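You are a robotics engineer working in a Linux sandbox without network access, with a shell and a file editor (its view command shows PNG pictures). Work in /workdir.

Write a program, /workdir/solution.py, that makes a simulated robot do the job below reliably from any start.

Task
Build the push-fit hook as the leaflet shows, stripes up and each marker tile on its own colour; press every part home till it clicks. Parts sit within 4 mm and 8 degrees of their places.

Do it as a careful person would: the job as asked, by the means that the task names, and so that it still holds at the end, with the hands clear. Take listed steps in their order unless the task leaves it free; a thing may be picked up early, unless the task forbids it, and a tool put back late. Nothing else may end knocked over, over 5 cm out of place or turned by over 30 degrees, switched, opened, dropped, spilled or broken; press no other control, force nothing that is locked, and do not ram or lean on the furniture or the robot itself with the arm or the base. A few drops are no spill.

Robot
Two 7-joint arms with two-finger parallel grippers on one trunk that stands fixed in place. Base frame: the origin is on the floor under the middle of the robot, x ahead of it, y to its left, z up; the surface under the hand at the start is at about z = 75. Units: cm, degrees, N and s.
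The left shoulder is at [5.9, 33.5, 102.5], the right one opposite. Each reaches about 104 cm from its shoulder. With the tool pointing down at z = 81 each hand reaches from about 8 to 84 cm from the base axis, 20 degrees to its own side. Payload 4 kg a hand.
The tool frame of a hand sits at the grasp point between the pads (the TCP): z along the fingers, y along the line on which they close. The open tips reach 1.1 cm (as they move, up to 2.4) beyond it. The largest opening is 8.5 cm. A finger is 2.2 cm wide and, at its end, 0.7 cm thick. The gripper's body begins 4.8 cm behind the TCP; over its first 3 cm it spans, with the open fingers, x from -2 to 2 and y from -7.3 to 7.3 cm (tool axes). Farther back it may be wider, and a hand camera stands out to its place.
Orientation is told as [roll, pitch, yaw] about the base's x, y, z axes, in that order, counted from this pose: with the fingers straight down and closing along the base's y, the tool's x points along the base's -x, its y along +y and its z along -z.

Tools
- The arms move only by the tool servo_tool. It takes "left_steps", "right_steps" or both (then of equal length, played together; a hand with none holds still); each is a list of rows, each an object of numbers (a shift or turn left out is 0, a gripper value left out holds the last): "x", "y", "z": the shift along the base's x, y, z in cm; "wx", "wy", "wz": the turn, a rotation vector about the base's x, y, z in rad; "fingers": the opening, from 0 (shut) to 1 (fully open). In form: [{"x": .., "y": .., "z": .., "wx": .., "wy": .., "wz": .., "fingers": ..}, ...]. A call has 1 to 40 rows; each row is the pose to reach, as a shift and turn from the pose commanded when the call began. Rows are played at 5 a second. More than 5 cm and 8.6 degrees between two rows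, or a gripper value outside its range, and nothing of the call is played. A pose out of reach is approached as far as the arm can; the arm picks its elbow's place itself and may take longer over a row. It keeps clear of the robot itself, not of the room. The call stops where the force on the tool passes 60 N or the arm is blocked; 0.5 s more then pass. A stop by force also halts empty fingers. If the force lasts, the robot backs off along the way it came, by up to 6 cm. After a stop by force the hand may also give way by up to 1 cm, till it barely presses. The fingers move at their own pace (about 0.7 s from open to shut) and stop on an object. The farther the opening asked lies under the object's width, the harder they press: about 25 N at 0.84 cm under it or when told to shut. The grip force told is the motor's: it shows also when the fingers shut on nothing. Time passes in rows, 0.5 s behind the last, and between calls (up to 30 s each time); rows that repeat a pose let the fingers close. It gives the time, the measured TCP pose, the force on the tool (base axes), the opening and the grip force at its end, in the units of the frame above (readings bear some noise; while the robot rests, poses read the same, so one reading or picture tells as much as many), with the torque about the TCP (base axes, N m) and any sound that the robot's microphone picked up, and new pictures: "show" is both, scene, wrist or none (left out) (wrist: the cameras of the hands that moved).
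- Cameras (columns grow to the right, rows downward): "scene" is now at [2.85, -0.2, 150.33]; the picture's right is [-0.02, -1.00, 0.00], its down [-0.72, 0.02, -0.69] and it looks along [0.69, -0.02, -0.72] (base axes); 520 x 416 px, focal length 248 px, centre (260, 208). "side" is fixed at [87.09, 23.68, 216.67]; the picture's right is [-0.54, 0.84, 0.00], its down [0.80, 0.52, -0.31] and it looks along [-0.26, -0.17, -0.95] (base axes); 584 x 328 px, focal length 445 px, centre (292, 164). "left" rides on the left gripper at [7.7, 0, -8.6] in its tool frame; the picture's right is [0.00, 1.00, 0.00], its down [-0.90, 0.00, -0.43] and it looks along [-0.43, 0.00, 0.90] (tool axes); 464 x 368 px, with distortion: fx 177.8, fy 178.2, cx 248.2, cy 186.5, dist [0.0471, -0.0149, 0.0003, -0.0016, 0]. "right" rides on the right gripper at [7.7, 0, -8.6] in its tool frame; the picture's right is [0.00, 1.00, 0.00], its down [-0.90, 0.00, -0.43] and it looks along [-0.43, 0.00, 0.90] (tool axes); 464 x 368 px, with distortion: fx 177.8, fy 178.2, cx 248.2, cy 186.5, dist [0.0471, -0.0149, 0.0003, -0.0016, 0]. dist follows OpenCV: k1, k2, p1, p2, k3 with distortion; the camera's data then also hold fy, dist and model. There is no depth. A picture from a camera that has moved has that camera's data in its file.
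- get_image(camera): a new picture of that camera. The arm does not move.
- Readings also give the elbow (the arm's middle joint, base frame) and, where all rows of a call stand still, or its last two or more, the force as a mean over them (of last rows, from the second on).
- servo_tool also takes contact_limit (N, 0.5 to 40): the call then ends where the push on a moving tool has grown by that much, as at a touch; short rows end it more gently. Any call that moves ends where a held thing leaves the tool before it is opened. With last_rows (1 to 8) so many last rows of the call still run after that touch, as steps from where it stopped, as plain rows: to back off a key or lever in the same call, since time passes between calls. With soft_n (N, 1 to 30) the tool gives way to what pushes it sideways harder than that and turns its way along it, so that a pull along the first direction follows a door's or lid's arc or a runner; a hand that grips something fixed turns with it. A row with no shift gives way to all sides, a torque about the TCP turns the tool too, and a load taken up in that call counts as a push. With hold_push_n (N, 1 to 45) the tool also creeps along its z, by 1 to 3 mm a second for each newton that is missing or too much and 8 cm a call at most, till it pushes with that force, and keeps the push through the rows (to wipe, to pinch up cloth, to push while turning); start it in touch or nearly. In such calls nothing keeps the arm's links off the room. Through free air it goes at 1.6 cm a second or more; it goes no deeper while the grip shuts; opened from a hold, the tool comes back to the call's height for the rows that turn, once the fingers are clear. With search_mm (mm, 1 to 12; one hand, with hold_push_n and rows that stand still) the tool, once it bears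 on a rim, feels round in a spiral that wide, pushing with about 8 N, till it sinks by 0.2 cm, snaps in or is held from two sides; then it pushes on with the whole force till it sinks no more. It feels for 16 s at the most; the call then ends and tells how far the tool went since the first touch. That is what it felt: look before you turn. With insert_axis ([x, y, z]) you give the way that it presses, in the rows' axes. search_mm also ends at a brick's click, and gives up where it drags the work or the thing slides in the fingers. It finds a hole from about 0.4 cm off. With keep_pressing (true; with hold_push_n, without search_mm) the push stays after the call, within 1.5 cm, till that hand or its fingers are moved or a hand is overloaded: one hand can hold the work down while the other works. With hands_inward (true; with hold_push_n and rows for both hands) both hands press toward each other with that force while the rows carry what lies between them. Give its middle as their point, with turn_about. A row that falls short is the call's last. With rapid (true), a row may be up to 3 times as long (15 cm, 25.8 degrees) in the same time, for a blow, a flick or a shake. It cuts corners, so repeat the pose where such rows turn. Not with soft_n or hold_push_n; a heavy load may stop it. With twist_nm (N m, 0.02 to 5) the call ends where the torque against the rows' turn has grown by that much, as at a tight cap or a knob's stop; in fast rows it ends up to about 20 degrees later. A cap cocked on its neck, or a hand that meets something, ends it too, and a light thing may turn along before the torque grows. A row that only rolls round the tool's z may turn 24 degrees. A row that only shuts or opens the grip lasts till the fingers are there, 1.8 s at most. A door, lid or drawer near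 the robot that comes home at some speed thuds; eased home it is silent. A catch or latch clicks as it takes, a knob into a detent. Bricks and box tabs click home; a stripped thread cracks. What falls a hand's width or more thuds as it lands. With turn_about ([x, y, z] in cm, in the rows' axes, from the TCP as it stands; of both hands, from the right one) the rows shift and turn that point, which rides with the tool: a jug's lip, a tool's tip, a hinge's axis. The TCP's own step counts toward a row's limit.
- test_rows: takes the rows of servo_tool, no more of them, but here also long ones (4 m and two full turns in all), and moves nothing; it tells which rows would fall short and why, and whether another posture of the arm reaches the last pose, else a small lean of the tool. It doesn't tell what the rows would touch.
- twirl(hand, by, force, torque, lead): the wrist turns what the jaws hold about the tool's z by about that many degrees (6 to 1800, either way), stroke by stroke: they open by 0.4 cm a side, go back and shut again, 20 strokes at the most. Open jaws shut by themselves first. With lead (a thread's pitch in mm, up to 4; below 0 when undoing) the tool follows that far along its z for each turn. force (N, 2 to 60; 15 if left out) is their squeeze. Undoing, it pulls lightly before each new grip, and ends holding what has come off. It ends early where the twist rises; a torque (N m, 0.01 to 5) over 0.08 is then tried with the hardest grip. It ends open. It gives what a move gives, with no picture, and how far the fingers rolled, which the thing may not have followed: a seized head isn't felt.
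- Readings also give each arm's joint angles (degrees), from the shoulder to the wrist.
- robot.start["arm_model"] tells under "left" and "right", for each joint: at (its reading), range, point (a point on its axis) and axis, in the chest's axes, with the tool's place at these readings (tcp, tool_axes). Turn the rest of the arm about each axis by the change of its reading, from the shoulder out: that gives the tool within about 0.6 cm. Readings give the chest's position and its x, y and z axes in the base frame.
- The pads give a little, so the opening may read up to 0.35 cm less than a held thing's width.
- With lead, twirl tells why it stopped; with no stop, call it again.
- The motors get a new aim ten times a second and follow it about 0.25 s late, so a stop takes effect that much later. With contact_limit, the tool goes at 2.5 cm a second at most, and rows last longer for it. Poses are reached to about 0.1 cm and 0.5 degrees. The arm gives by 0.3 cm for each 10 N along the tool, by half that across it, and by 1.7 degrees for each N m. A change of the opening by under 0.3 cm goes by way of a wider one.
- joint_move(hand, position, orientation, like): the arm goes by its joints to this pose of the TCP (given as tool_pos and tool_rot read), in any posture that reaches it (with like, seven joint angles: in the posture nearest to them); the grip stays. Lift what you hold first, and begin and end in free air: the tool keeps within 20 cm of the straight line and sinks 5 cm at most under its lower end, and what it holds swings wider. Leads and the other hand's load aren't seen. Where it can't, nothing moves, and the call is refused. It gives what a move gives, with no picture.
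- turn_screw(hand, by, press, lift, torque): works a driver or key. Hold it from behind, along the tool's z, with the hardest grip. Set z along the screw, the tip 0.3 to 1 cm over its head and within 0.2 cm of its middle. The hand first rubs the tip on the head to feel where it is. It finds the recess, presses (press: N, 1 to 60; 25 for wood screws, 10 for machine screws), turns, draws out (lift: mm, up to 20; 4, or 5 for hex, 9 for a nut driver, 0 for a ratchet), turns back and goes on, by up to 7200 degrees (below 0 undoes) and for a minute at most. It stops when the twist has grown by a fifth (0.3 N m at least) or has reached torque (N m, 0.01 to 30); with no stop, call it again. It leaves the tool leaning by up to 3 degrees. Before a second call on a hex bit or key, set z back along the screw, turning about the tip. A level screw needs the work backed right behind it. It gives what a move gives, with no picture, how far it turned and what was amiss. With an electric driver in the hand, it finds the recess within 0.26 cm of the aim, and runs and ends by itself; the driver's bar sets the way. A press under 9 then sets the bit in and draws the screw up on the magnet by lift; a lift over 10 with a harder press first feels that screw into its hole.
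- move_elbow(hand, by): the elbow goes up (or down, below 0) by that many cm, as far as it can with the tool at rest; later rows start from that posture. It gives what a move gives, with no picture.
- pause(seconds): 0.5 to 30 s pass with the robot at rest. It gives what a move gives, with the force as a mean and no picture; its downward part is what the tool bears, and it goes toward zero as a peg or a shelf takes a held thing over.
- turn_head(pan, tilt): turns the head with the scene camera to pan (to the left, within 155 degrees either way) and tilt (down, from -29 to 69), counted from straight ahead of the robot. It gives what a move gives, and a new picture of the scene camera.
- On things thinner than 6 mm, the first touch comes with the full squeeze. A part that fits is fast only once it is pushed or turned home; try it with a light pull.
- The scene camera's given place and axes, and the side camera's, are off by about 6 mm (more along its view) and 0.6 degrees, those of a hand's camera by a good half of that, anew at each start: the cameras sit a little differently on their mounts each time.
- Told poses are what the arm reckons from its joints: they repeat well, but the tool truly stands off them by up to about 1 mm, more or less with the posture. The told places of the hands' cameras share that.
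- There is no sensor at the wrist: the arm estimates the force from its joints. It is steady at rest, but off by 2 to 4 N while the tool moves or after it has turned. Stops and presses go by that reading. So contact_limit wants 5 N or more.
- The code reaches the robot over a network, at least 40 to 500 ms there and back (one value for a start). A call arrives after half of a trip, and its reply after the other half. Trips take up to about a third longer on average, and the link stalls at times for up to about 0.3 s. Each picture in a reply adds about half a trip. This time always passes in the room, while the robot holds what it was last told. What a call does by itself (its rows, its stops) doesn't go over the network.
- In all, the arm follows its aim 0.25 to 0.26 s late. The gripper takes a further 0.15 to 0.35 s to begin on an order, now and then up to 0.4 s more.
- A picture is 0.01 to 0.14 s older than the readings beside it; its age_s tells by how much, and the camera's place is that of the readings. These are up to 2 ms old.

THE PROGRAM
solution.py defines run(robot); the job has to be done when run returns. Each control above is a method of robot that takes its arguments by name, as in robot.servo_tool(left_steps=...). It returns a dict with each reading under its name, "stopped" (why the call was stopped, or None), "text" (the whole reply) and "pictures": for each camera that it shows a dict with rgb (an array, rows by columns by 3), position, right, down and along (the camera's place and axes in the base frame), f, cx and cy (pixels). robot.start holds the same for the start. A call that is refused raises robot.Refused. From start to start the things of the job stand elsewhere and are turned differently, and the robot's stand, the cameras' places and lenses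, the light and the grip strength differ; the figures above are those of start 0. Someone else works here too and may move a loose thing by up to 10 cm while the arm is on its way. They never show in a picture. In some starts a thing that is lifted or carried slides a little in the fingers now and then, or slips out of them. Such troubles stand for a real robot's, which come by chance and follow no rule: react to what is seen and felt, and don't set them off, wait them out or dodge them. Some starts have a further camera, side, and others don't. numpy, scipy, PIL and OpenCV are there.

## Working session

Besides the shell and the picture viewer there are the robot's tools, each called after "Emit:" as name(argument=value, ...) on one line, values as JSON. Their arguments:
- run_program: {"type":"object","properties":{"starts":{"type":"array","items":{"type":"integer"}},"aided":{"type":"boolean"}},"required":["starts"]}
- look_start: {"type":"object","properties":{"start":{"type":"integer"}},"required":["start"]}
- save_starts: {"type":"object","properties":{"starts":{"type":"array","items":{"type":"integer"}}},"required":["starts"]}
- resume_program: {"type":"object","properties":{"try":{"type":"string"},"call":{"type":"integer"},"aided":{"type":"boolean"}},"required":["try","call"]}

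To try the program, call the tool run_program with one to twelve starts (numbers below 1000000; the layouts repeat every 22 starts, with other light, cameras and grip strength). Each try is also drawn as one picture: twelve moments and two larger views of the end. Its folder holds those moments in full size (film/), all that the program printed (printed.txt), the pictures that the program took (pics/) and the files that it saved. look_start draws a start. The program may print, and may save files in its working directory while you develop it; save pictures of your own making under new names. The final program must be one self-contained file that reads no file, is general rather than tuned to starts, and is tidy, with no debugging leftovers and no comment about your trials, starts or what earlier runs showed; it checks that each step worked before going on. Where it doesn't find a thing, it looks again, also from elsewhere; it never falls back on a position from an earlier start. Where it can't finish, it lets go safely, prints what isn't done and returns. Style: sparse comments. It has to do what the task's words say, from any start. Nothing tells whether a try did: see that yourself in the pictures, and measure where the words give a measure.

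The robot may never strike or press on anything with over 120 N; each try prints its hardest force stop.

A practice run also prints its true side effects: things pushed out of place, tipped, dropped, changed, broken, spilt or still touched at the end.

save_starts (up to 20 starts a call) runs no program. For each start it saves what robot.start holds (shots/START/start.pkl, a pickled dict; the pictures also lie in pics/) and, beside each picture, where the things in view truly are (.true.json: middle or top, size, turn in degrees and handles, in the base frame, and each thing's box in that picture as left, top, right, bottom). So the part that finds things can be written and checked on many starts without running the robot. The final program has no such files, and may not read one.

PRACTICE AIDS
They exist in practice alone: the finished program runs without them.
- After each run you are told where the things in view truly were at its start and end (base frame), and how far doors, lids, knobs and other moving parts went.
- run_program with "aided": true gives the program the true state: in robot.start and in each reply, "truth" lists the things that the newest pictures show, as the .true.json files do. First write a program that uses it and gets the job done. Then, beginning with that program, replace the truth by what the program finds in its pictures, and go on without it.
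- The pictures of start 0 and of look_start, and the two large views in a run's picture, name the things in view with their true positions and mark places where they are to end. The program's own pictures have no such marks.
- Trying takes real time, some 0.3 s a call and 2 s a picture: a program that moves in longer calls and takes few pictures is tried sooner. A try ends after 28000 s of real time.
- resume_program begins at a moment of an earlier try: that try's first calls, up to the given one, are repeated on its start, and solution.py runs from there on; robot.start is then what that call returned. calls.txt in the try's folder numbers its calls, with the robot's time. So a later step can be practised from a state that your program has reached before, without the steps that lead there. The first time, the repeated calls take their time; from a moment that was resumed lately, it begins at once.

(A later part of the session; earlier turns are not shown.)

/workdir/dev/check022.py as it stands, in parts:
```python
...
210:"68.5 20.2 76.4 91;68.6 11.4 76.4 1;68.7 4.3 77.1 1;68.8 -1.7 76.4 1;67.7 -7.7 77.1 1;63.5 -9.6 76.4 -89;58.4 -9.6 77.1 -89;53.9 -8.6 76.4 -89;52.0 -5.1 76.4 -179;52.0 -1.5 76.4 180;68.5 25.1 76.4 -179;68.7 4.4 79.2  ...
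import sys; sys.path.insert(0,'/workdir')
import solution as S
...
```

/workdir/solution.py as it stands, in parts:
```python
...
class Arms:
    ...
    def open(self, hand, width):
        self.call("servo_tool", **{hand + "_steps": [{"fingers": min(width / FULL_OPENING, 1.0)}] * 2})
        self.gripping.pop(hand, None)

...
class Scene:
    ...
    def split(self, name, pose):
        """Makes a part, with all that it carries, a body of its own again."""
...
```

Emit:
run_program(starts=[211,212,213,214,215,216,217,218,219,220,221], aided=false)

```text
start 211: the program ran to its end; ended at 1020 s after 510 calls; force stops 0; side effects: none; picture: runs/023_start211/film.png
truly, at the start (base frame, cm): tool handle middle [55.0, 14.1, 76.4], turned -46.0 degrees; orange striped tube middle [68.9, 45.5, 76.8], turned -104.0 degrees; red tee middle [68.0, -25.4, 77.5], turned -90.0 degrees; purple striped tube middle [68.4, 39.1, 76.8], turned -104.0 degrees; green elbow middle [68.1, -37.5, 77.5], turned -90.0 degrees; teal striped tube middle [67.9, 32.6, 76.8], turned -104.0 degrees; blue tee middle [58.5, -25.4, 77.5], turned -90.0 degrees; black elbow middle [58.6, -37.5, 76.8], turned -90.0 degrees; yellow striped tube middle [56.1, 35.4, 76.8], turned -104.0 degrees; orange tip middle [57.2, 41.8, 76.8], turned -104.0 degrees; grey end cap middle [57.6, 48.3, 76.8], turned -104.0 degrees; red marker tile middle [41.5, -2.9, 76.2], turned -34.0 degrees; green marker tile middle [45.3, -30.7, 76.2], turned -99.0 degrees; blue marker tile middle [43.9, -46.0, 76.2], turned -45.0 degrees; tube tray middle [63.0, 40.4, 75.6], turned -104.0 degrees; fittings tray middle [61.0, -32.0, 75.9], turned -90.0 degrees
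truly, at the end (base frame, cm): tool handle middle [65.6, 15.3, 76.4], turned 91.0 degrees; orange striped tube middle [65.7, 6.5, 76.4], turned 1.0 degrees; red tee middle [65.8, -0.5, 77.1], turned 1.0 degrees; purple striped tube middle [65.9, -6.6, 76.4], turned 1.0 degrees; green elbow middle [64.8, -12.6, 77.1], turned 1.0 degrees; teal striped tube middle [60.6, -14.4, 76.4], turned -90.0 degrees; blue tee middle [55.5, -14.5, 77.1], turned -90.0 degrees; black elbow middle [51.0, -13.4, 76.4], turned -89.0 degrees; yellow striped tube middle [49.1, -9.9, 76.4], turned -179.0 degrees; orange tip middle [49.1, -6.4, 76.4], turned 179.0 degrees; grey end cap middle [65.6, 20.2, 76.4], turned -179.0 degrees; red marker tile middle [65.8, -0.4, 79.2], turned 1.0 degrees; green marker tile middle [65.9, -14.4, 79.2], turned 0.0 degrees; blue marker tile middle [55.6, -14.5, 79.2], turned -89.0 degrees; tube tray middle [63.0, 40.4, 75.6], turned -104.0 degrees; fittings tray middle [61.0, -32.0, 75.9], turned -90.0 degrees
truly, parts that move: table scale tare button slides from 0 (shut) to 2 (open) mm: -0 at the start, -0 to -0 on the way, -0 at the end

start 212: the program ran to its end; ended at 1249 s after 563 calls; force stops 0; side effects: none; picture: runs/023_start212/film.png
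truly, at the start (base frame, cm): tool handle middle [65.4, -8.7, 76.4], turned -106.0 degrees; orange striped tube middle [77.7, 40.6, 76.8], turned -103.0 degrees; red tee middle [78.1, -29.7, 77.5], turned -88.0 degrees; purple striped tube middle [77.2, 34.2, 76.8], turned -103.0 degrees; green elbow middle [78.6, -41.8, 77.5], turned -88.0 degrees; teal striped tube middle [76.8, 27.7, 76.8], turned -103.0 degrees; blue tee middle [68.6, -30.0, 77.5], turned -88.0 degrees; black elbow middle [69.1, -42.1, 76.8], turned -88.0 degrees; yellow striped tube middle [65.0, 30.4, 76.8], turned -103.0 degrees; orange tip middle [66.0, 36.7, 76.8], turned -103.0 degrees; grey end cap middle [66.3, 43.2, 76.8], turned -103.0 degrees; red marker tile middle [55.4, -41.9, 76.2], turned 116.0 degrees; green marker tile middle [56.8, -34.8, 76.0], turned -177.0 degrees; blue marker tile middle [59.7, -20.0, 76.2], turned 168.0 degrees; fittings tray middle [71.3, -36.5, 75.9], turned -88.0 degrees
truly, at the end (base frame, cm): tool handle middle [67.3, 12.2, 76.4], turned 90.0 degrees; orange striped tube middle [67.4, 3.4, 76.4], turned 0.0 degrees; red tee middle [67.4, -3.7, 77.1], turned 0.0 degrees; purple striped tube middle [67.5, -9.7, 76.4], turned 0.0 degrees; green elbow middle [66.4, -15.7, 77.1], turned 0.0 degrees; teal striped tube middle [62.1, -17.5, 76.4], turned -90.0 degrees; blue tee middle [57.1, -17.6, 77.1], turned -90.0 degrees; black elbow middle [52.6, -16.5, 76.4], turned -90.0 degrees; yellow striped tube middle [50.7, -13.0, 76.4], turned -180.0 degrees; orange tip middle [50.7, -9.5, 76.4], turned 179.0 degrees; grey end cap middle [67.3, 17.1, 76.4], turned -180.0 degrees; red marker tile middle [67.4, -3.6, 79.2], turned 0.0 degrees; green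 marker tile middle [67.5, -17.5, 79.2], turned 0.0 degrees; blue marker tile middle [57.2, -17.6, 79.2], turned -90.0 degrees; fittings tray middle [71.3, -36.5, 75.9], turned -88.0 degrees; tube tray middle [71.8, 35.4, 75.6], turned -103.0 degrees
truly, parts that move: table scale tare button slides from 0 (shut) to 2 (open) mm: -0 at the start, -0 to -0 on the way, -0 at the end

start 213: the program ran to its end; ended at 1181 s after 671 calls; force stops 0; side effects: none; picture: runs/023_start213/film.png
truly, at the start (base frame, cm): tool handle middle [57.2, -2.4, 76.4], turned -73.0 degrees; orange striped tube middle [71.2, 30.3, 76.8], turned -86.0 degrees; red tee middle [73.0, -40.4, 77.5], turned -90.0 degrees; purple striped tube middle [72.7, 24.0, 76.8], turned -86.0 degrees; green elbow middle [73.1, -52.5, 77.5], turned -90.0 degrees; teal striped tube middle [74.2, 17.6, 76.8], turned -86.0 degrees; blue tee middle [63.5, -40.4, 77.5], turned -90.0 degrees; black elbow middle [63.6, -52.5, 76.8], turned -90.0 degrees; yellow striped tube middle [62.2, 16.7, 76.8], turned -86.0 degrees; orange tip middle [61.2, 23.1, 76.8], turned -86.0 degrees; grey end cap middle [59.6, 29.4, 76.8], turned -86.0 degrees; red marker tile middle [49.4, -45.3, 76.2], turned 165.0 degrees; green marker tile middle [62.1, -60.2, 76.4], turned 178.0 degrees; blue marker tile middle [52.4, -23.8, 76.2], turned -150.0 degrees; tube tray middle [67.2, 23.5, 75.6], turned -86.0 degrees; fittings tray middle [66.0, -47.0, 75.9], turned -90.0 degrees
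truly, at the end (base frame, cm): tool handle middle [51.2, 6.3, 76.4], turned 120.0 degrees; orange striped tube middle [55.6, -1.3, 76.4], turned 30.0 degrees; red tee middle [59.2, -7.4, 77.1], turned 30.0 degrees; purple striped tube middle [62.2, -12.6, 76.4], turned 30.0 degrees; green elbow middle [64.3, -18.3, 77.1], turned 30.0 degrees; teal striped tube middle [61.5, -22.0, 76.4], turned -60.0 degrees; blue tee middle [57.1, -24.6, 77.1], turned -60.0 degrees; black elbow middle [52.7, -25.9, 76.4], turned -60.0 degrees; yellow striped tube middle [49.3, -23.8, 76.4], turned -150.0 degrees; orange tip middle [47.6, -20.7, 76.4], turned -150.0 degrees; grey end cap middle [48.7, 10.5, 76.4], turned -150.0 degrees; red marker tile middle [59.1, -7.3, 79.2], turned 30.0 degrees; green marker tile middle [66.1, -19.3, 79.2], turned 30.0 degrees; blue marker tile middle [57.2, -24.5, 79.2], turned -59.0 degrees; fittings tray middle [66.0, -47.0, 75.9], turned -90.0 degrees; tube tray middle [67.2, 23.5, 75.6], turned -86.0 degrees
truly, parts that move: table scale tare button slides from 0 (shut) to 2 (open) mm: -0 at the start, -0 to -0 on the way, -0 at the end; test lamp switch turns from -7 (shut) to 7 (open) degrees: 7 at the start, 7 to 7 on the way, 7 at the end
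yellow tube: the left fingers are 0.0 cm apart instead of 2.8

start 214: the program ran to its end; ended at 1037 s after 559 calls; force stops 0; side effects: none; picture: runs/023_start214/film.png
truly, at the start (base frame, cm): tool handle middle [54.0, -0.5, 76.4], turned -170.0 degrees; orange striped tube middle [63.9, 39.5, 76.8], turned -112.0 degrees; red tee middle [63.3, -32.5, 77.5], turned -93.0 degrees; purple striped tube middle [62.5, 33.2, 76.8], turned -112.0 degrees; green elbow middle [62.8, -44.6, 77.5], turned -93.0 degrees; teal striped tube middle [61.0, 26.9, 76.8], turned -112.0 degrees; blue tee middle [53.8, -32.0, 77.5], turned -93.0 degrees; black elbow middle [53.3, -44.1, 76.8], turned -93.0 degrees; yellow striped tube middle [49.8, 31.4, 76.8], turned -112.0 degrees; orange tip middle [51.8, 37.5, 76.8], turned -112.0 degrees; grey end cap middle [53.1, 43.9, 76.8], turned -112.0 degrees; red marker tile middle [38.4, -15.5, 76.2], turned -14.0 degrees; green marker tile middle [33.5, -10.2, 76.2], turned 117.0 degrees; blue marker tile middle [53.3, -22.5, 76.2], turned -21.0 degrees; tube tray middle [57.3, 35.3, 75.6], turned -112.0 degrees; table scale tare button middle [59.4, 57.0, 76.9], slid to -0.0 (shut 0.0, open 0.2)
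truly, at the end (base frame, cm): tool handle middle [62.3, 9.0, 76.4], turned 80.0 degrees; orange striped tube middle [60.8, 0.4, 76.4], turned -10.0 degrees; red tee middle [59.5, -6.6, 77.1], turned -10.0 degrees; purple striped tube middle [58.4, -12.6, 76.4], turned -10.0 degrees; green elbow middle [56.3, -18.2, 77.1], turned -10.0 degrees; teal striped tube middle [51.7, -19.3, 76.4], turned -100.0 degrees; blue tee middle [46.7, -18.3, 77.1], turned -100.0 degrees; black elbow middle [42.5, -16.5, 76.4], turned -100.0 degrees; yellow striped tube middle [41.4, -12.7, 76.4], turned 170.0 degrees; orange tip middle [42.0, -9.2, 76.4], turned 169.0 degrees; grey end cap middle [63.2, 13.8, 76.4], turned 170.0 degrees; red marker tile middle [59.5, -6.5, 79.2], turned -10.0 degrees; green marker tile middle [57.0, -20.2, 79.2], turned -11.0 degrees; blue marker tile middle [46.8, -18.4, 79.2], turned -100.0 degrees; fittings tray middle [56.0, -38.7, 75.9], turned -93.0 degrees; tube tray middle [57.3, 35.3, 75.6], turned -112.0 degrees
truly, parts that move: table scale tare button slides from 0 (shut) to 2 (open) mm: -0 at the start, -0 to -0 on the way, -0 at the end; test lamp switch turns from -7 (shut) to 7 (open) degrees: 7 at the start, 7 to 7 on the way, 7 at the end

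start 215: the program ran to its end; ended at 991 s after 558 calls; force stops 0; side effects: none; picture: runs/023_start215/film.png
truly, at the start (base frame, cm): tool handle middle [37.9, -37.0, 76.4], turned -95.0 degrees; orange striped tube middle [61.2, 34.3, 76.8], turned -95.0 degrees; red tee middle [63.0, -35.4, 77.5], turned -90.0 degrees; purple striped tube middle [61.7, 27.9, 76.8], turned -95.0 degrees; green elbow middle [63.1, -47.5, 77.5], turned -90.0 degrees; teal striped tube middle [62.2, 21.4, 76.8], turned -95.0 degrees; blue tee middle [53.5, -35.4, 77.5], turned -90.0 degrees; black elbow middle [53.6, -47.5, 76.8], turned -90.0 degrees; yellow striped tube middle [50.2, 22.4, 76.8], turned -95.0 degrees; orange tip middle [50.2, 28.8, 76.8], turned -95.0 degrees; grey end cap middle [49.6, 35.3, 76.8], turned -95.0 degrees; red marker tile middle [40.4, -8.9, 76.2], turned -123.0 degrees; green marker tile middle [52.4, -17.0, 76.2], turned 135.0 degrees; blue marker tile middle [41.1, -51.5, 76.2], turned 75.0 degrees; fittings tray middle [56.0, -42.0, 75.9], turned -90.0 degrees; tube tray middle [56.2, 28.3, 75.6], turned -95.0 degrees
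truly, at the end (base frame, cm): tool handle middle [59.2, 5.1, 76.4], turned 90.0 degrees; orange striped tube middle [59.1, -3.6, 76.4], turned 0.0 degrees; red tee middle [59.1, -10.7, 77.1], turned 0.0 degrees; purple striped tube middle [59.1, -16.8, 76.4], turned 0.0 degrees; green elbow middle [57.9, -22.7, 77.1], turned 0.0 degrees; teal striped tube middle [53.6, -24.5, 76.4], turned -90.0 degrees; blue tee middle [48.6, -24.5, 77.1], turned -90.0 degrees; black elbow middle [44.1, -23.4, 76.4], turned -90.0 degrees; yellow striped tube middle [42.3, -19.8, 76.4], turned 180.0 degrees; orange tip middle [42.3, -16.3, 76.4], turned 179.0 degrees; grey end cap middle [59.2, 10.1, 76.4], turned 180.0 degrees; red marker tile middle [59.1, -10.6, 79.2], turned 0.0 degrees; green marker tile middle [59.0, -24.5, 79.2], turned 0.0 degrees; blue marker tile middle [48.7, -24.5, 79.2], turned -90.0 degrees; fittings tray middle [56.0, -42.0, 75.9], turned -90.0 degrees; tube tray middle [56.2, 28.3, 75.6], turned -95.0 degrees
truly, parts that move: table scale tare button slides from 0 (shut) to 2 (open) mm: -0 at the start, -0 to -0 on the way, -0 at the end

start 216: the program ran to its end; ended at 1218 s after 618 calls; force stops 0; side effects: none; picture: runs/023_start216/film.png
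truly, at the start (base frame, cm): tool handle middle [39.3, -39.4, 76.4], turned -68.0 degrees; orange striped tube middle [62.5, 31.5, 76.8], turned -98.0 degrees; red tee middle [63.0, -40.4, 77.5], turned -90.0 degrees; purple striped tube middle [62.6, 25.0, 76.8], turned -98.0 degrees; green elbow middle [63.1, -52.5, 77.5], turned -90.0 degrees; teal striped tube middle [62.7, 18.5, 76.8], turned -98.0 degrees; blue tee middle [53.5, -40.4, 77.5], turned -90.0 degrees; black elbow middle [53.6, -52.5, 76.8], turned -90.0 degrees; yellow striped tube middle [50.8, 20.1, 76.8], turned -98.0 degrees; orange tip middle [51.2, 26.5, 76.8], turned -98.0 degrees; grey end cap middle [50.9, 33.0, 76.8], turned -98.0 degrees; red marker tile middle [41.7, -8.2, 76.2], turned -137.0 degrees; green marker tile middle [44.1, -17.3, 76.2], turned 2.0 degrees; blue marker tile middle [45.1, -27.5, 76.2], turned 71.0 degrees; tube tray middle [57.1, 25.7, 75.6], turned -98.0 degrees; fittings tray middle [56.0, -47.0, 75.9], turned -90.0 degrees
truly, at the end (base frame, cm): tool handle middle [60.4, 2.5, 76.4], turned 81.0 degrees; orange striped tube middle [59.0, -6.2, 76.4], turned -9.0 degrees; red tee middle [57.8, -13.1, 77.1], turned -9.0 degrees; purple striped tube middle [56.8, -19.1, 76.4], turned -9.0 degrees; green elbow middle [54.8, -24.8, 77.1], turned -9.0 degrees; teal striped tube middle [50.3, -25.9, 76.4], turned -99.0 degrees; blue tee middle [45.3, -25.1, 77.1], turned -99.0 degrees; black elbow middle [41.0, -23.3, 76.4], turned -99.0 degrees; yellow striped tube middle [39.8, -19.5, 76.4], turned 171.0 degrees; orange tip middle [40.4, -16.0, 76.4], turned 170.0 degrees; grey end cap middle [61.2, 7.3, 76.4], turned 171.0 degrees; red marker tile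 middle [57.8, -13.0, 79.2], turned -10.0 degrees; green marker tile middle [55.6, -26.8, 79.2], turned -9.0 degrees; blue marker tile middle [45.4, -25.1, 79.2], turned -99.0 degrees; fittings tray middle [56.0, -47.0, 75.9], turned -90.0 degrees; table scale tare button middle [59.4, 47.0, 76.9], slid to -0.0 (shut 0.0, open 0.2)
truly, parts that move: table scale tare button slides from 0 (shut) to 2 (open) mm: -0 at the start, -0 to -0 on the way, -0 at the end
orange tube: the handle is not where it was

start 217: the program ran to its end; ended at 1175 s after 639 calls; force stops 0; side effects: none; picture: runs/023_start217/film.png
truly, at the start (base frame, cm): tool handle middle [48.0, -13.0, 76.4], turned 76.0 degrees; orange striped tube middle [67.9, 32.5, 76.8], turned -102.0 degrees; red tee middle [68.0, -32.9, 77.5], turned -88.0 degrees; purple striped tube middle [67.5, 26.0, 76.8], turned -102.0 degrees; green elbow middle [68.5, -45.0, 77.5], turned -88.0 degrees; teal striped tube middle [67.1, 19.5, 76.8], turned -102.0 degrees; blue tee middle [58.5, -33.2, 77.5], turned -88.0 degrees; black elbow middle [59.0, -45.2, 76.8], turned -88.0 degrees; yellow striped tube middle [55.3, 22.1, 76.8], turned -102.0 degrees; orange tip middle [56.2, 28.5, 76.8], turned -102.0 degrees; grey end cap middle [56.5, 35.0, 76.8], turned -102.0 degrees; red marker tile middle [54.5, -10.0, 76.2], turned -157.0 degrees; green marker tile middle [42.2, -22.7, 76.2], turned 66.0 degrees; blue marker tile middle [47.7, -57.5, 76.2], turned -143.0 degrees; fittings tray middle [61.2, -39.7, 75.9], turned -88.0 degrees; tube tray middle [62.1, 27.2, 75.6], turned -102.0 degrees
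truly, at the end (base frame, cm): tool handle middle [44.7, 10.3, 76.4], turned 123.0 degrees; orange striped tube middle [49.5, 2.9, 76.4], turned 33.0 degrees; red tee middle [53.4, -3.0, 77.1], turned 33.0 degrees; purple striped tube middle [56.8, -8.0, 76.4], turned 33.0 degrees; green elbow middle [59.1, -13.6, 77.1], turned 33.0 degrees; teal striped tube middle [56.5, -17.5, 76.4], turned -57.0 degrees; blue tee middle [52.3, -20.3, 77.1], turned -57.0 degrees; black elbow middle [47.9, -21.8, 76.4], turned -57.0 degrees; yellow striped tube middle [44.5, -19.9, 76.4], turned -147.0 degrees; orange tip middle [42.5, -16.8, 76.4], turned -148.0 degrees; grey end cap middle [42.0, 14.4, 76.4], turned -147.0 degrees; red marker tile middle [53.4, -2.9, 79.2], turned 33.0 degrees; green marker tile middle [61.0, -14.5, 79.2], turned 33.0 degrees; blue marker tile middle [52.4, -20.2, 79.2], turned -57.0 degrees; fittings tray middle [61.2, -39.7, 75.9], turned -88.0 degrees; tube tray middle [62.1, 27.2, 75.6], turned -102.0 degrees
truly, parts that move: table scale tare button slides from 0 (shut) to 2 (open) mm: -0 at the start, -0 to -0 on the way, -0 at the end
orange tube: the orange tube is not where it was

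start 218: the program ran to its end; ended at 1181 s after 602 calls; force stops 0; side effects: none; picture: runs/023_start218/film.png
truly, at the start (base frame, cm): tool handle middle [52.2, -10.2, 76.4], turned -140.0 degrees; orange striped tube middle [60.3, 35.8, 76.8], turned -83.0 degrees; red tee middle [63.0, -35.4, 77.5], turned -90.0 degrees; purple striped tube middle [62.0, 29.6, 76.8], turned -83.0 degrees; green elbow middle [63.1, -47.5, 77.5], turned -90.0 degrees; teal striped tube middle [63.8, 23.4, 76.8], turned -83.0 degrees; blue tee middle [53.5, -35.4, 77.5], turned -90.0 degrees; black elbow middle [53.6, -47.5, 76.8], turned -90.0 degrees; yellow striped tube middle [51.9, 21.9, 76.8], turned -83.0 degrees; orange tip middle [50.6, 28.2, 76.8], turned -83.0 degrees; grey end cap middle [48.7, 34.4, 76.8], turned -83.0 degrees; red marker tile middle [34.8, -39.7, 76.2], turned 101.0 degrees; green marker tile middle [35.9, -48.6, 76.2], turned -90.0 degrees; blue marker tile middle [41.1, -21.5, 76.2], turned -106.0 degrees; fittings tray middle [56.0, -42.0, 75.9], turned -90.0 degrees; tube tray middle [56.5, 28.9, 75.6], turned -83.0 degrees
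truly, at the end (base frame, cm): tool handle middle [68.0, 6.8, 76.4], turned 61.0 degrees; orange striped tube middle [63.7, -0.8, 76.4], turned -29.0 degrees; red tee middle [60.3, -7.0, 77.1], turned -29.0 degrees; purple striped tube middle [57.3, -12.3, 76.4], turned -29.0 degrees; green elbow middle [53.5, -17.0, 77.1], turned -29.0 degrees; teal striped tube middle [48.9, -16.5, 76.4], turned -119.0 degrees; blue tee middle [44.4, -14.1, 77.1], turned -119.0 degrees; black elbow middle [41.0, -10.9, 76.4], turned -119.0 degrees; yellow striped tube middle [41.1, -7.0, 76.4], turned 151.0 degrees; orange tip middle [42.9, -3.9, 76.4], turned 151.0 degrees; grey end cap middle [70.4, 11.1, 76.4], turned 151.0 degrees; red marker tile middle [60.3, -6.9, 79.2], turned -29.0 degrees; green marker tile middle [53.6, -19.1, 79.2], turned -29.0 degrees; blue marker tile middle [44.5, -14.1, 79.2], turned -119.0 degrees; fittings tray middle [56.0, -42.0, 75.9], turned -90.0 degrees; table scale tare button middle [59.4, 52.0, 76.9], slid to -0.0 (shut 0.0, open 0.2)
truly, parts that move: table scale tare button slides from 0 (shut) to 2 (open) mm: -0 at the start, -0 to -0 on the way, -0 at the end
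teal tube: the left fingers are 0.0 cm apart instead of 2.8
yellow tube: the left fingers are 0.0 cm apart instead of 2.8

start 219: the program ran to its end; ended at 949 s after 531 calls; force stops 0; side effects: none; picture: runs/023_start219/film.png
truly, at the start (base frame, cm): tool handle middle [58.9, -33.1, 76.4], turned 180.0 degrees; orange striped tube middle [66.8, 33.6, 76.8], turned -88.0 degrees; red tee middle [68.0, -40.4, 77.5], turned -90.0 degrees; purple striped tube middle [68.0, 27.2, 76.8], turned -88.0 degrees; green elbow middle [68.1, -52.5, 77.5], turned -90.0 degrees; teal striped tube middle [69.2, 20.9, 76.8], turned -88.0 degrees; blue tee middle [58.5, -40.4, 77.5], turned -90.0 degrees; black elbow middle [58.6, -52.5, 76.8], turned -90.0 degrees; yellow striped tube middle [57.1, 20.5, 76.8], turned -88.0 degrees; orange tip middle [56.4, 26.9, 76.8], turned -88.0 degrees; grey end cap middle [55.1, 33.2, 76.8], turned -88.0 degrees; red marker tile middle [45.0, -18.7, 76.2], turned -84.0 degrees; green marker tile middle [46.9, -60.5, 76.2], turned 5.0 degrees; blue marker tile middle [40.1, -32.6, 76.2], turned 118.0 degrees; tube tray middle [62.4, 27.0, 75.6], turned -88.0 degrees; fittings tray middle [61.0, -47.0, 75.9], turned -90.0 degrees
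truly, at the end (base frame, cm): tool handle middle [64.4, 4.2, 76.4], turned 80.0 degrees; orange striped tube middle [62.9, -4.4, 76.4], turned -10.0 degrees; red tee middle [61.7, -11.4, 77.1], turned -10.0 degrees; purple striped tube middle [60.6, -17.4, 76.4], turned -10.0 degrees; green elbow middle [58.6, -23.1, 77.1], turned -10.0 degrees; teal striped tube middle [54.0, -24.1, 76.4], turned -100.0 degrees; blue tee middle [49.0, -23.3, 77.1], turned -100.0 degrees; black elbow middle [44.8, -21.4, 76.4], turned -100.0 degrees; yellow striped tube middle [43.6, -17.7, 76.4], turned 170.0 degrees; orange tip middle [44.2, -14.2, 76.4], turned 170.0 degrees; grey end cap middle [65.2, 9.0, 76.4], turned 170.0 degrees; red marker tile middle [61.7, -11.3, 79.2], turned -10.0 degrees; green marker tile middle [59.3, -25.1, 79.2], turned -10.0 degrees; blue marker tile middle [49.1, -23.3, 79.2], turned -100.0 degrees; fittings tray middle [61.0, -47.0, 75.9], turned -90.0 degrees; tube tray middle [62.4, 27.0, 75.6], turned -88.0 degrees
truly, parts that move: table scale tare button slides from 0 (shut) to 2 (open) mm: -0 at the start, -0 to -0 on the way, -0 at the end

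start 220: the program ran to its end; ended at 973 s after 564 calls; force stops 0; side effects: none; picture: runs/023_start220/film.png
truly, at the start (base frame, cm): tool handle middle [51.9, -22.0, 76.4], turned -14.0 degrees; orange striped tube middle [67.4, 40.7, 76.8], turned -106.0 degrees; red tee middle [68.2, -30.6, 77.5], turned -92.0 degrees; purple striped tube middle [66.7, 34.3, 76.8], turned -106.0 degrees; green elbow middle [68.0, -42.7, 77.5], turned -92.0 degrees; teal striped tube middle [65.9, 27.8, 76.8], turned -106.0 degrees; blue tee middle [58.8, -30.3, 77.5], turned -92.0 degrees; black elbow middle [58.5, -42.4, 76.8], turned -91.0 degrees; yellow striped tube middle [54.3, 31.1, 76.8], turned -106.0 degrees; orange tip middle [55.6, 37.4, 76.8], turned -106.0 degrees; grey end cap middle [56.2, 43.9, 76.8], turned -106.0 degrees; red marker tile middle [41.4, -22.3, 76.2], turned -109.0 degrees; green marker tile middle [54.8, -10.4, 76.2], turned 72.0 degrees; blue marker tile middle [38.4, -45.9, 76.2], turned -159.0 degrees; tube tray middle [61.3, 35.8, 75.6], turned -106.0 degrees; fittings tray middle [61.1, -37.0, 75.9], turned -92.0 degrees
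truly, at the end (base frame, cm): tool handle middle [58.5, 12.2, 76.4], turned 91.0 degrees; orange striped tube middle [58.6, 3.4, 76.4], turned 1.0 degrees; red tee middle [58.7, -3.7, 77.1], turned 1.0 degrees; purple striped tube middle [58.8, -9.7, 76.4], turned 1.0 degrees; green elbow middle [57.8, -15.7, 77.1], turned 1.0 degrees; teal striped tube middle [53.6, -17.6, 76.4], turned -89.0 degrees; blue tee middle [48.5, -17.7, 77.1], turned -89.0 degrees; black elbow middle [44.0, -16.6, 76.4], turned -89.0 degrees; yellow striped tube middle [42.1, -13.1, 76.4], turned -179.0 degrees; orange tip middle [42.1, -9.6, 76.4], turned -180.0 degrees; grey end cap middle [58.5, 17.1, 76.4], turned -179.0 degrees; red marker tile middle [58.7, -3.6, 79.2], turned 1.0 degrees; green marker tile middle [58.9, -17.5, 79.2], turned 1.0 degrees; blue marker tile middle [48.6, -17.7, 79.2], turned -89.0 degrees; fittings tray middle [61.1, -37.0, 75.9], turned -92.0 degrees; tube tray middle [61.3, 35.8, 75.6], turned -106.0 degrees
truly, parts that move: table scale tare button slides from 0 (shut) to 2 (open) mm: -0 at the start, -0 to -0 on the way, -0 at the end

start 221: the program ran to its end; ended at 1140 s after 513 calls; force stops 0; side effects: none; picture: runs/023_start221/film.png
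truly, at the start (base frame, cm): tool handle middle [47.6, -10.0, 76.4], turned 123.0 degrees; orange striped tube middle [71.2, 40.4, 76.8], turned -88.0 degrees; red tee middle [73.0, -30.4, 77.5], turned -90.0 degrees; purple striped tube middle [72.4, 34.1, 76.8], turned -88.0 degrees; green elbow middle [73.1, -42.5, 77.5], turned -90.0 degrees; teal striped tube middle [73.6, 27.7, 76.8], turned -88.0 degrees; blue tee middle [63.5, -30.4, 77.5], turned -90.0 degrees; black elbow middle [63.6, -42.5, 76.8], turned -90.0 degrees; yellow striped tube middle [61.5, 27.4, 76.8], turned -88.0 degrees; orange tip middle [60.9, 33.8, 76.8], turned -88.0 degrees; grey end cap middle [59.6, 40.1, 76.8], turned -88.0 degrees; red marker tile middle [59.0, -54.3, 76.2], turned -155.0 degrees; green marker tile middle [60.2, -23.7, 76.2], turned -131.0 degrees; blue marker tile middle [50.7, -53.6, 76.2], turned 103.0 degrees; fittings tray middle [66.0, -37.0, 75.9], turned -90.0 degrees
truly, at the end (base frame, cm): tool handle middle [51.0, 16.7, 76.4], turned 120.0 degrees; orange striped tube middle [55.5, 9.2, 76.4], turned 30.0 degrees; red tee middle [59.1, 3.1, 77.1], turned 30.0 degrees; purple striped tube middle [62.1, -2.2, 76.4], turned 30.0 degrees; green elbow middle [64.2, -7.9, 77.1], turned 30.0 degrees; teal striped tube middle [61.4, -11.6, 76.4], turned -60.0 degrees; blue tee middle [57.0, -14.1, 77.1], turned -60.0 degrees; black elbow middle [52.6, -15.5, 76.4], turned -60.0 degrees; yellow striped tube middle [49.3, -13.4, 76.4], turned -150.0 degrees; orange tip middle [47.5, -10.3, 76.4], turned -151.0 degrees; grey end cap middle [48.5, 21.0, 76.4], turned -150.0 degrees; red marker tile middle [59.0, 3.2, 79.2], turned 30.0 degrees; green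 marker tile middle [66.1, -8.9, 79.2], turned 31.0 degrees; blue marker tile middle [57.1, -14.1, 79.2], turned -59.0 degrees; fittings tray middle [66.0, -37.0, 75.9], turned -90.0 degrees; tube tray middle [66.9, 33.9, 75.6], turned -88.0 degrees
truly, parts that move: table scale tare button slides from 0 (shut) to 2 (open) mm: -0 at the start, -0 to -0 on the way, -0 at the end
```

```bash
cd /workdir; python - <<'EOF'
import re
src=open('/workdir/dev/check022.py').read()
E='''E = {
211:"65.6 15.3 76.4 91;65.7 6.5 76.4 1;65.8 -0.5 77.1 1;65.9 -6.6 76.4 1;64.8 -12.6 77.1 1;60.6 -14.4 76.4 -90;55.5 -14.5 77.1 -90;51.0 -13.4 76.4 -89;49.1 -9.9 76.4 -179;49.1 -6.4 76.4 179;65.6 20.2 76.4 -179;65.8 -0.4 79.2 1;65.9 -14.4 79.2 0;55.6 -14.5 79.2 -89",
212:"67.3 12.2 76.4 90;67.4 3.4 76.4 0;67.4 -3.7 77.1 0;67.5 -9.7 76.4 0;66.4 -15.7 77.1 0;62.1 -17.5 76.4 -90;57.1 -17.6 77.1 -90;52.6 -16.5 76.4 -90;50.7 -13.0 76.4 -180;50.7 -9.5 76.4 179;67.3 17.1 76.4 -180;67.4 -3.6 79.2 0;67.5 -17.5 79.2 0;57.2 -17.6 79.2 -90",
213:"51.2 6.3 76.4 120;55.6 -1.3 76.4 30;59.2 -7.4 77.1 30;62.2 -12.6 76.4 30;64.3 -18.3 77.1 30;61.5 -22.0 76.4 -60;57.1 -24.6 77.1 -60;52.7 -25.9 76.4 -60;49.3 -23.8 76.4 -150;47.6 -20.7 76.4 -150;48.7 10.5 76.4 -150;59.1 -7.3 79.2 30;66.1 -19.3 79.2 30;57.2 -24.5 79.2 -59",
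214:"62.3 9.0 76.4 80;60.8 0.4 76.4 -10;59.5 -6.6 77.1 -10;58.4 -12.6 76.4 -10;56.3 -18.2 77.1 -10;51.7 -19.3 76.4 -100;46.7 -18.3 77.1 -100;42.5 -16.5 76.4 -100;41.4 -12.7 76.4 170;42.0 -9.2 76.4 169;63.2 13.8 76.4 170;59.5 -6.5 79.2 -10;57.0 -20.2 79.2 -11;46.8 -18.4 79.2 -100",
215:"59.2 5.1 76.4 90;59.1 -3.6 76.4 0;59.1 -10.7 77.1 0;59.1 -16.8 76.4 0;57.9 -22.7 77.1 0;53.6 -24.5 76.4 -90;48.6 -24.5 77.1 -90;44.1 -23.4 76.4 -90;42.3 -19.8 76.4 180;42.3 -16.3 76.4 179;59.2 10.1 76.4 180;59.1 -10.6 79.2 0;59.0 -24.5 79.2 0;48.7 -24.5 79.2 -90",
216:"60.4 2.5 76.4 81;59.0 -6.2 76.4 -9;57.8 -13.1 77.1 -9;56.8 -19.1 76.4 -9;54.8 -24.8 77.1 -9;50.3 -25.9 76.4 -99;45.3 -25.1 77.1 -99;41.0 -23.3 76.4 -99;39.8 -19.5 76.4 171;40.4 -16.0 76.4 170;61.2 7.3 76.4 171;57.8 -13.0 79.2 -10;55.6 -26.8 79.2 -9;45.4 -25.1 79.2 -99",
217:"44.7 10.3 76.4 123;49.5 2.9 76.4 33;53.4 -3.0 77.1 33;56.8 -8.0 76.4 33;59.1 -13.6 77.1 33;56.5 -17.5 76.4 -57;52.3 -20.3 77.1 -57;47.9 -21.8 76.4 -57;44.5 -19.9 76.4 -147;42.5 -16.8 76.4 -148;42.0 14.4 76.4 -147;53.4 -2.9 79.2 33;61.0 -14.5 79.2 33;52.4 -20.2 79.2 -57",
218:"68.0 6.8 76.4 61;63.7 -0.8 76.4 -29;60.3 -7.0 77.1 -29;57.3 -12.3 76.4 -29;53.5 -17.0 77.1 -29;48.9 -16.5 76.4 -119;44.4 -14.1 77.1 -119;41.0 -10.9 76.4 -119;41.1 -7.0 76.4 151;42.9 -3.9 76.4 151;70.4 11.1 76.4 151;60.3 -6.9 79.2 -29;53.6 -19.1 79.2 -29;44.5 -14.1 79.2 -119",
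219:"64.4 4.2 76.4 80;62.9 -4.4 76.4 -10;61.7 -11.4 77.1 -10;60.6 -17.4 76.4 -10;58.6 -23.1 77.1 -10;54.0 -24.1 76.4 -100;49.0 -23.3 77.1 -100;44.8 -21.4 76.4 -100;43.6 -17.7 76.4 170;44.2 -14.2 76.4 170;65.2 9.0 76.4 170;61.7 -11.3 79.2 -10;59.3 -25.1 79.2 -10;49.1 -23.3 79.2 -100",
220:"58.5 12.2 76.4 91;58.6 3.4 76.4 1;58.7 -3.7 77.1 1;58.8 -9.7 76.4 1;57.8 -15.7 77.1 1;53.6 -17.6 76.4 -89;48.5 -17.7 77.1 -89;44.0 -16.6 76.4 -89;42.1 -13.1 76.4 -179;42.1 -9.6 76.4 -180;58.5 17.1 76.4 -179;58.7 -3.6 79.2 1;58.9 -17.5 79.2 1;48.6 -17.7 79.2 -89",
221:"51.0 16.7 76.4 120;55.5 9.2 76.4 30;59.1 3.1 77.1 30;62.1 -2.2 76.4 30;64.2 -7.9 77.1 30;61.4 -11.6 76.4 -60;57.0 -14.1 77.1 -60;52.6 -15.5 76.4 -60;49.3 -13.4 76.4 -150;47.5 -10.3 76.4 -151;48.5 21.0 76.4 -150;59.0 3.2 79.2 30;66.1 -8.9 79.2 31;57.1 -14.1 79.2 -59"}
'''
a=src.index('E = {'); b=src.index('import sys')
open('/workdir/dev/check023.py','w').write(src[:a]+E+src[b:])
from PIL import Image, ImageDraw
import glob
ims=[]
for r,s in [('022',210)]+[('023',s) for s in range(211,222)]:
    f=sorted(glob.glob(f'/workdir/runs/{r}_start{s}/film/11_*.png'))[0]
    im=Image.open(f).convert('RGB'); w,h=im.size
    im=im.crop((int(w*.3),int(h*.32),int(w*.75),int(h*.72))).resize((468,333),Image.LANCZOS); ImageDraw.Draw(im).text((4,320),str(s),fill=(255,0,0)); ims.append(im)
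M=Image.new('RGB',(468*4,333*3))
for i,im in enumerate(ims): M.paste(im,((i%4)*468,(i//4)*333))
M.save('/workdir/dev/ends023.png')
EOF
OMP_NUM_THREADS=1 python dev/check023.py; cmp solution.py dev/final_022.py && cmp solution.py runs/023_start221/solution.py && echo same; cat runs/02[23]_start2*/printed.txt | sort | uniq -c; grep -n "#" solution.py | grep -v -- "-----" | cut -c1-150
```

```text
211 worst place 0.7 mm worst joint 0.5 mm worst turn 2 tile z [79.2 79.2 79.2]
212 worst place 0.9 mm worst joint 0.5 mm worst turn 1 tile z [79.2 79.2 79.2]
213 worst place 0.8 mm worst joint 0.6 mm worst turn 1 tile z [79.2 79.2 79.2]
214 worst place 1.0 mm worst joint 1.1 mm worst turn 1 tile z [79.2 79.2 79.2]
215 worst place 1.1 mm worst joint 1.0 mm worst turn 1 tile z [79.2 79.2 79.2]
216 worst place 0.7 mm worst joint 0.6 mm worst turn 1 tile z [79.2 79.2 79.2]
217 worst place 1.3 mm worst joint 1.9 mm worst turn 1 tile z [79.2 79.2 79.2]
218 worst place 1.0 mm worst joint 0.8 mm worst turn 0 tile z [79.2 79.2 79.2]
219 worst place 0.9 mm worst joint 0.9 mm worst turn 0 tile z [79.2 79.2 79.2]
220 worst place 1.1 mm worst joint 0.5 mm worst turn 1 tile z [79.2 79.2 79.2]
221 worst place 1.1 mm worst joint 0.8 mm worst turn 1 tile z [79.2 79.2 79.2]
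same
      1 green tile: the green tile is not where it was
      3 orange tube: the handle is not where it was
      2 orange tube: the left fingers are 0.0 cm apart instead of 2.8
      1 orange tube: the orange tube is not where it was
      1 red tee: the red tee is not where it was
      1 teal tube: the left fingers are 0.0 cm apart instead of 2.8
      1 teal tube: the teal tube is not where it was
      2 yellow tube: the left fingers are 0.0 cm apart instead of 2.8
111:        self.attitudes = list(attitudes)  # the ways in which it can lie, the upright one first
114:        self.pinches = []               # frame with y along the closing line, width, cost
115:        self.skin = np.zeros((0, 8))    # point, normal, area, colour
116:        self.edges = np.zeros((0, 14))  # point, tangent, two face normals, bevel, weight as a crease
220:# A bar's frame lies on its axis at the root of the plug, x along the plug and z up.
241:# Each of these gives a shape and the seat of the next part in the chain.
271:# A tile's frame lies in the middle of its plate, with the peg along -z.
286:# Each tile's host, its boss there, and its marker as the leaflet shows it from above.
312:        # A pad that overlaps a joint can prise it open.
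466:    # Contact shadows blur the edges that lie on the ground.
506:SPANS = (7, 6, 5, 4, 3, 2, 1.5, 1.5)  # how far edges are sought in each round, in pixels
573:# What a pixel counts for a pose if it has the expected colour, and against it if not.
914:        self.gripping = {}  # for a closed hand, the width of what it holds
916:        self.popped = []    # where the hands were when a joint was heard to open
1049:MIDFIELD = np.array([48.0, 0.0, TABLE])  # where both hands reach well
1051:PLAY = 0.8  # the gap between an opened finger and the part
1367:SURVEY = [(48, 24, 0, -12), (48, 12, 0, -12), (52, 14, 90, 0), (52, 42, 90, 0)]  # x, y, yaw, pitch of the left hand
1369:TRAY_LOOKS = [(17, 90, 0), (13, 180, 15), (12, 35, -10)]  # height, yaw, pitch
1485:        if name not in TILES and abs(T[2, 0]) > 0.9:  # it stands on end, and its other sides have not shown yet
1553:        self.held = {}  # for a gripping hand, the part and its pose in the hand's frame
1715:        if abs(apply(held, scene.shapes[name].balance_point)[0]) > 1.2:  # held off its middle, it could swing down
1755:        arms.call("pause", seconds=0.5)  # fingers that have lost their part take a moment to shut
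1821:        overshoot = -gap()  # the arms give, so the force grows with it
```

View /workdir/dev/ends023.png

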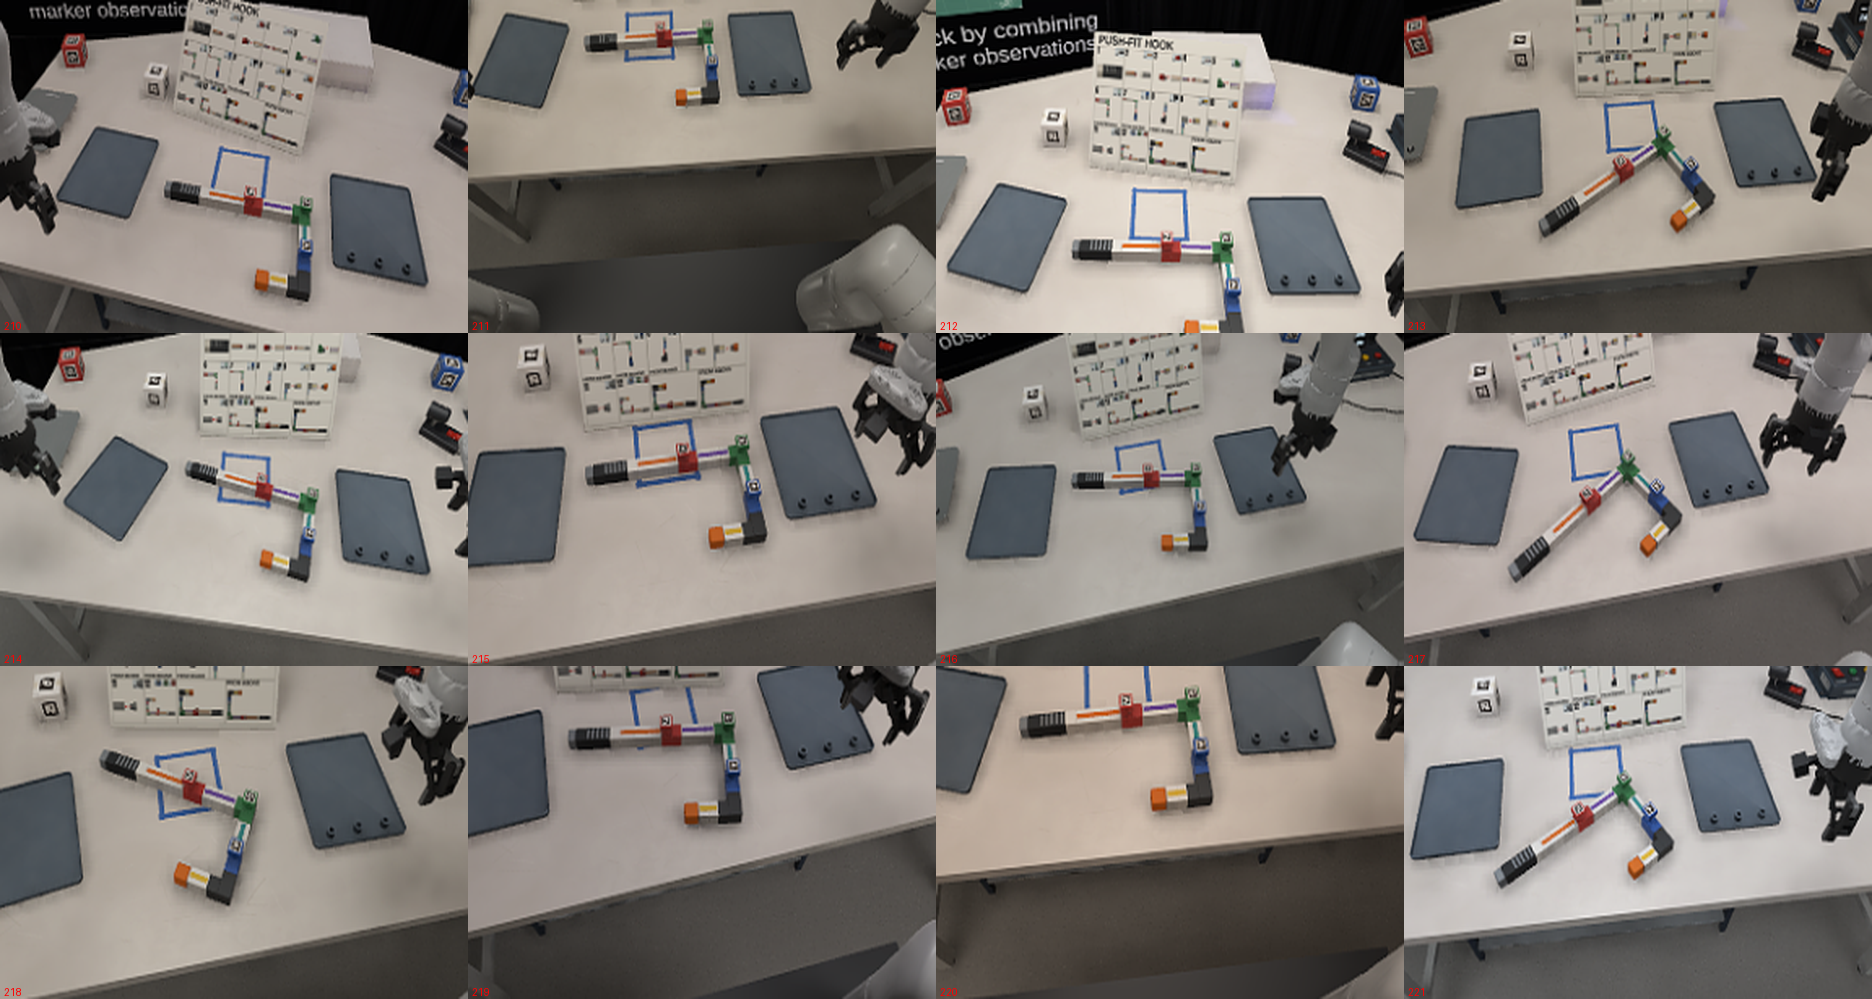

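```bash
cd /workdir; cat dev/gaps.py; python - <<'EOF'
from PIL import Image, ImageDraw
import glob
fs=sorted(glob.glob('/workdir/runs/023_start217/pics/*.png'), key=lambda f:int(f.split('/')[-1].split('_')[0]))[-8:]
M=Image.new('RGB',(464*4,368*2))
for i,f in enumerate(fs):
    im=Image.open(f).convert('RGB'); ImageDraw.Draw(im).text((3,3),f.split('/')[-1][:-4],fill=(255,0,0)); M.paste(im,((i%4)*464,(i//4)*368))
M.save('/workdir/dev/s217.png')
EOF
tail -22 runs/023_start217/calls.txt
```

```text
from util import *
def gaps(tr):
    o=[]
    for n,h in HOSTS.items():
        if TN[n] in tr and TN[h] in tr:
            D=inv(tpose(h,tr)@inv(PLACES[h])@PLACES[n])@tpose(n,tr)
            o.append(D[2,3] if n in TILES else -D[0,3])
    return np.clip(o,-9,9)
if __name__=='__main__':
    for a in sys.argv[1:]:
        r,*ns=a.split(':'); l=Log(r)
        for n in map(int,ns or [max(l.pics)]): print(r,n,gaps(l.pics[max(k for k in l.pics if k<=n)]['truth']))
618 1148.1 s servo_tool
619 1148.2 s get_image
620 1150.0 s servo_tool
621 1150.1 s get_image
622 1152.6 s servo_tool
623 1152.7 s get_image
624 1154.4 s servo_tool
625 1154.5 s get_image
626 1156.2 s servo_tool
627 1156.4 s get_image
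628 1158.2 s servo_tool
629 1161.4 s joint_move
630 1162.6 s servo_tool
631 1162.7 s get_image
632 1164.4 s servo_tool
633 1164.6 s get_image
634 1166.3 s servo_tool
635 1166.4 s get_image
636 1167.8 s pause
637 1169.0 s servo_tool
638 1169.9 s joint_move
639 1174.7 s joint_move
```

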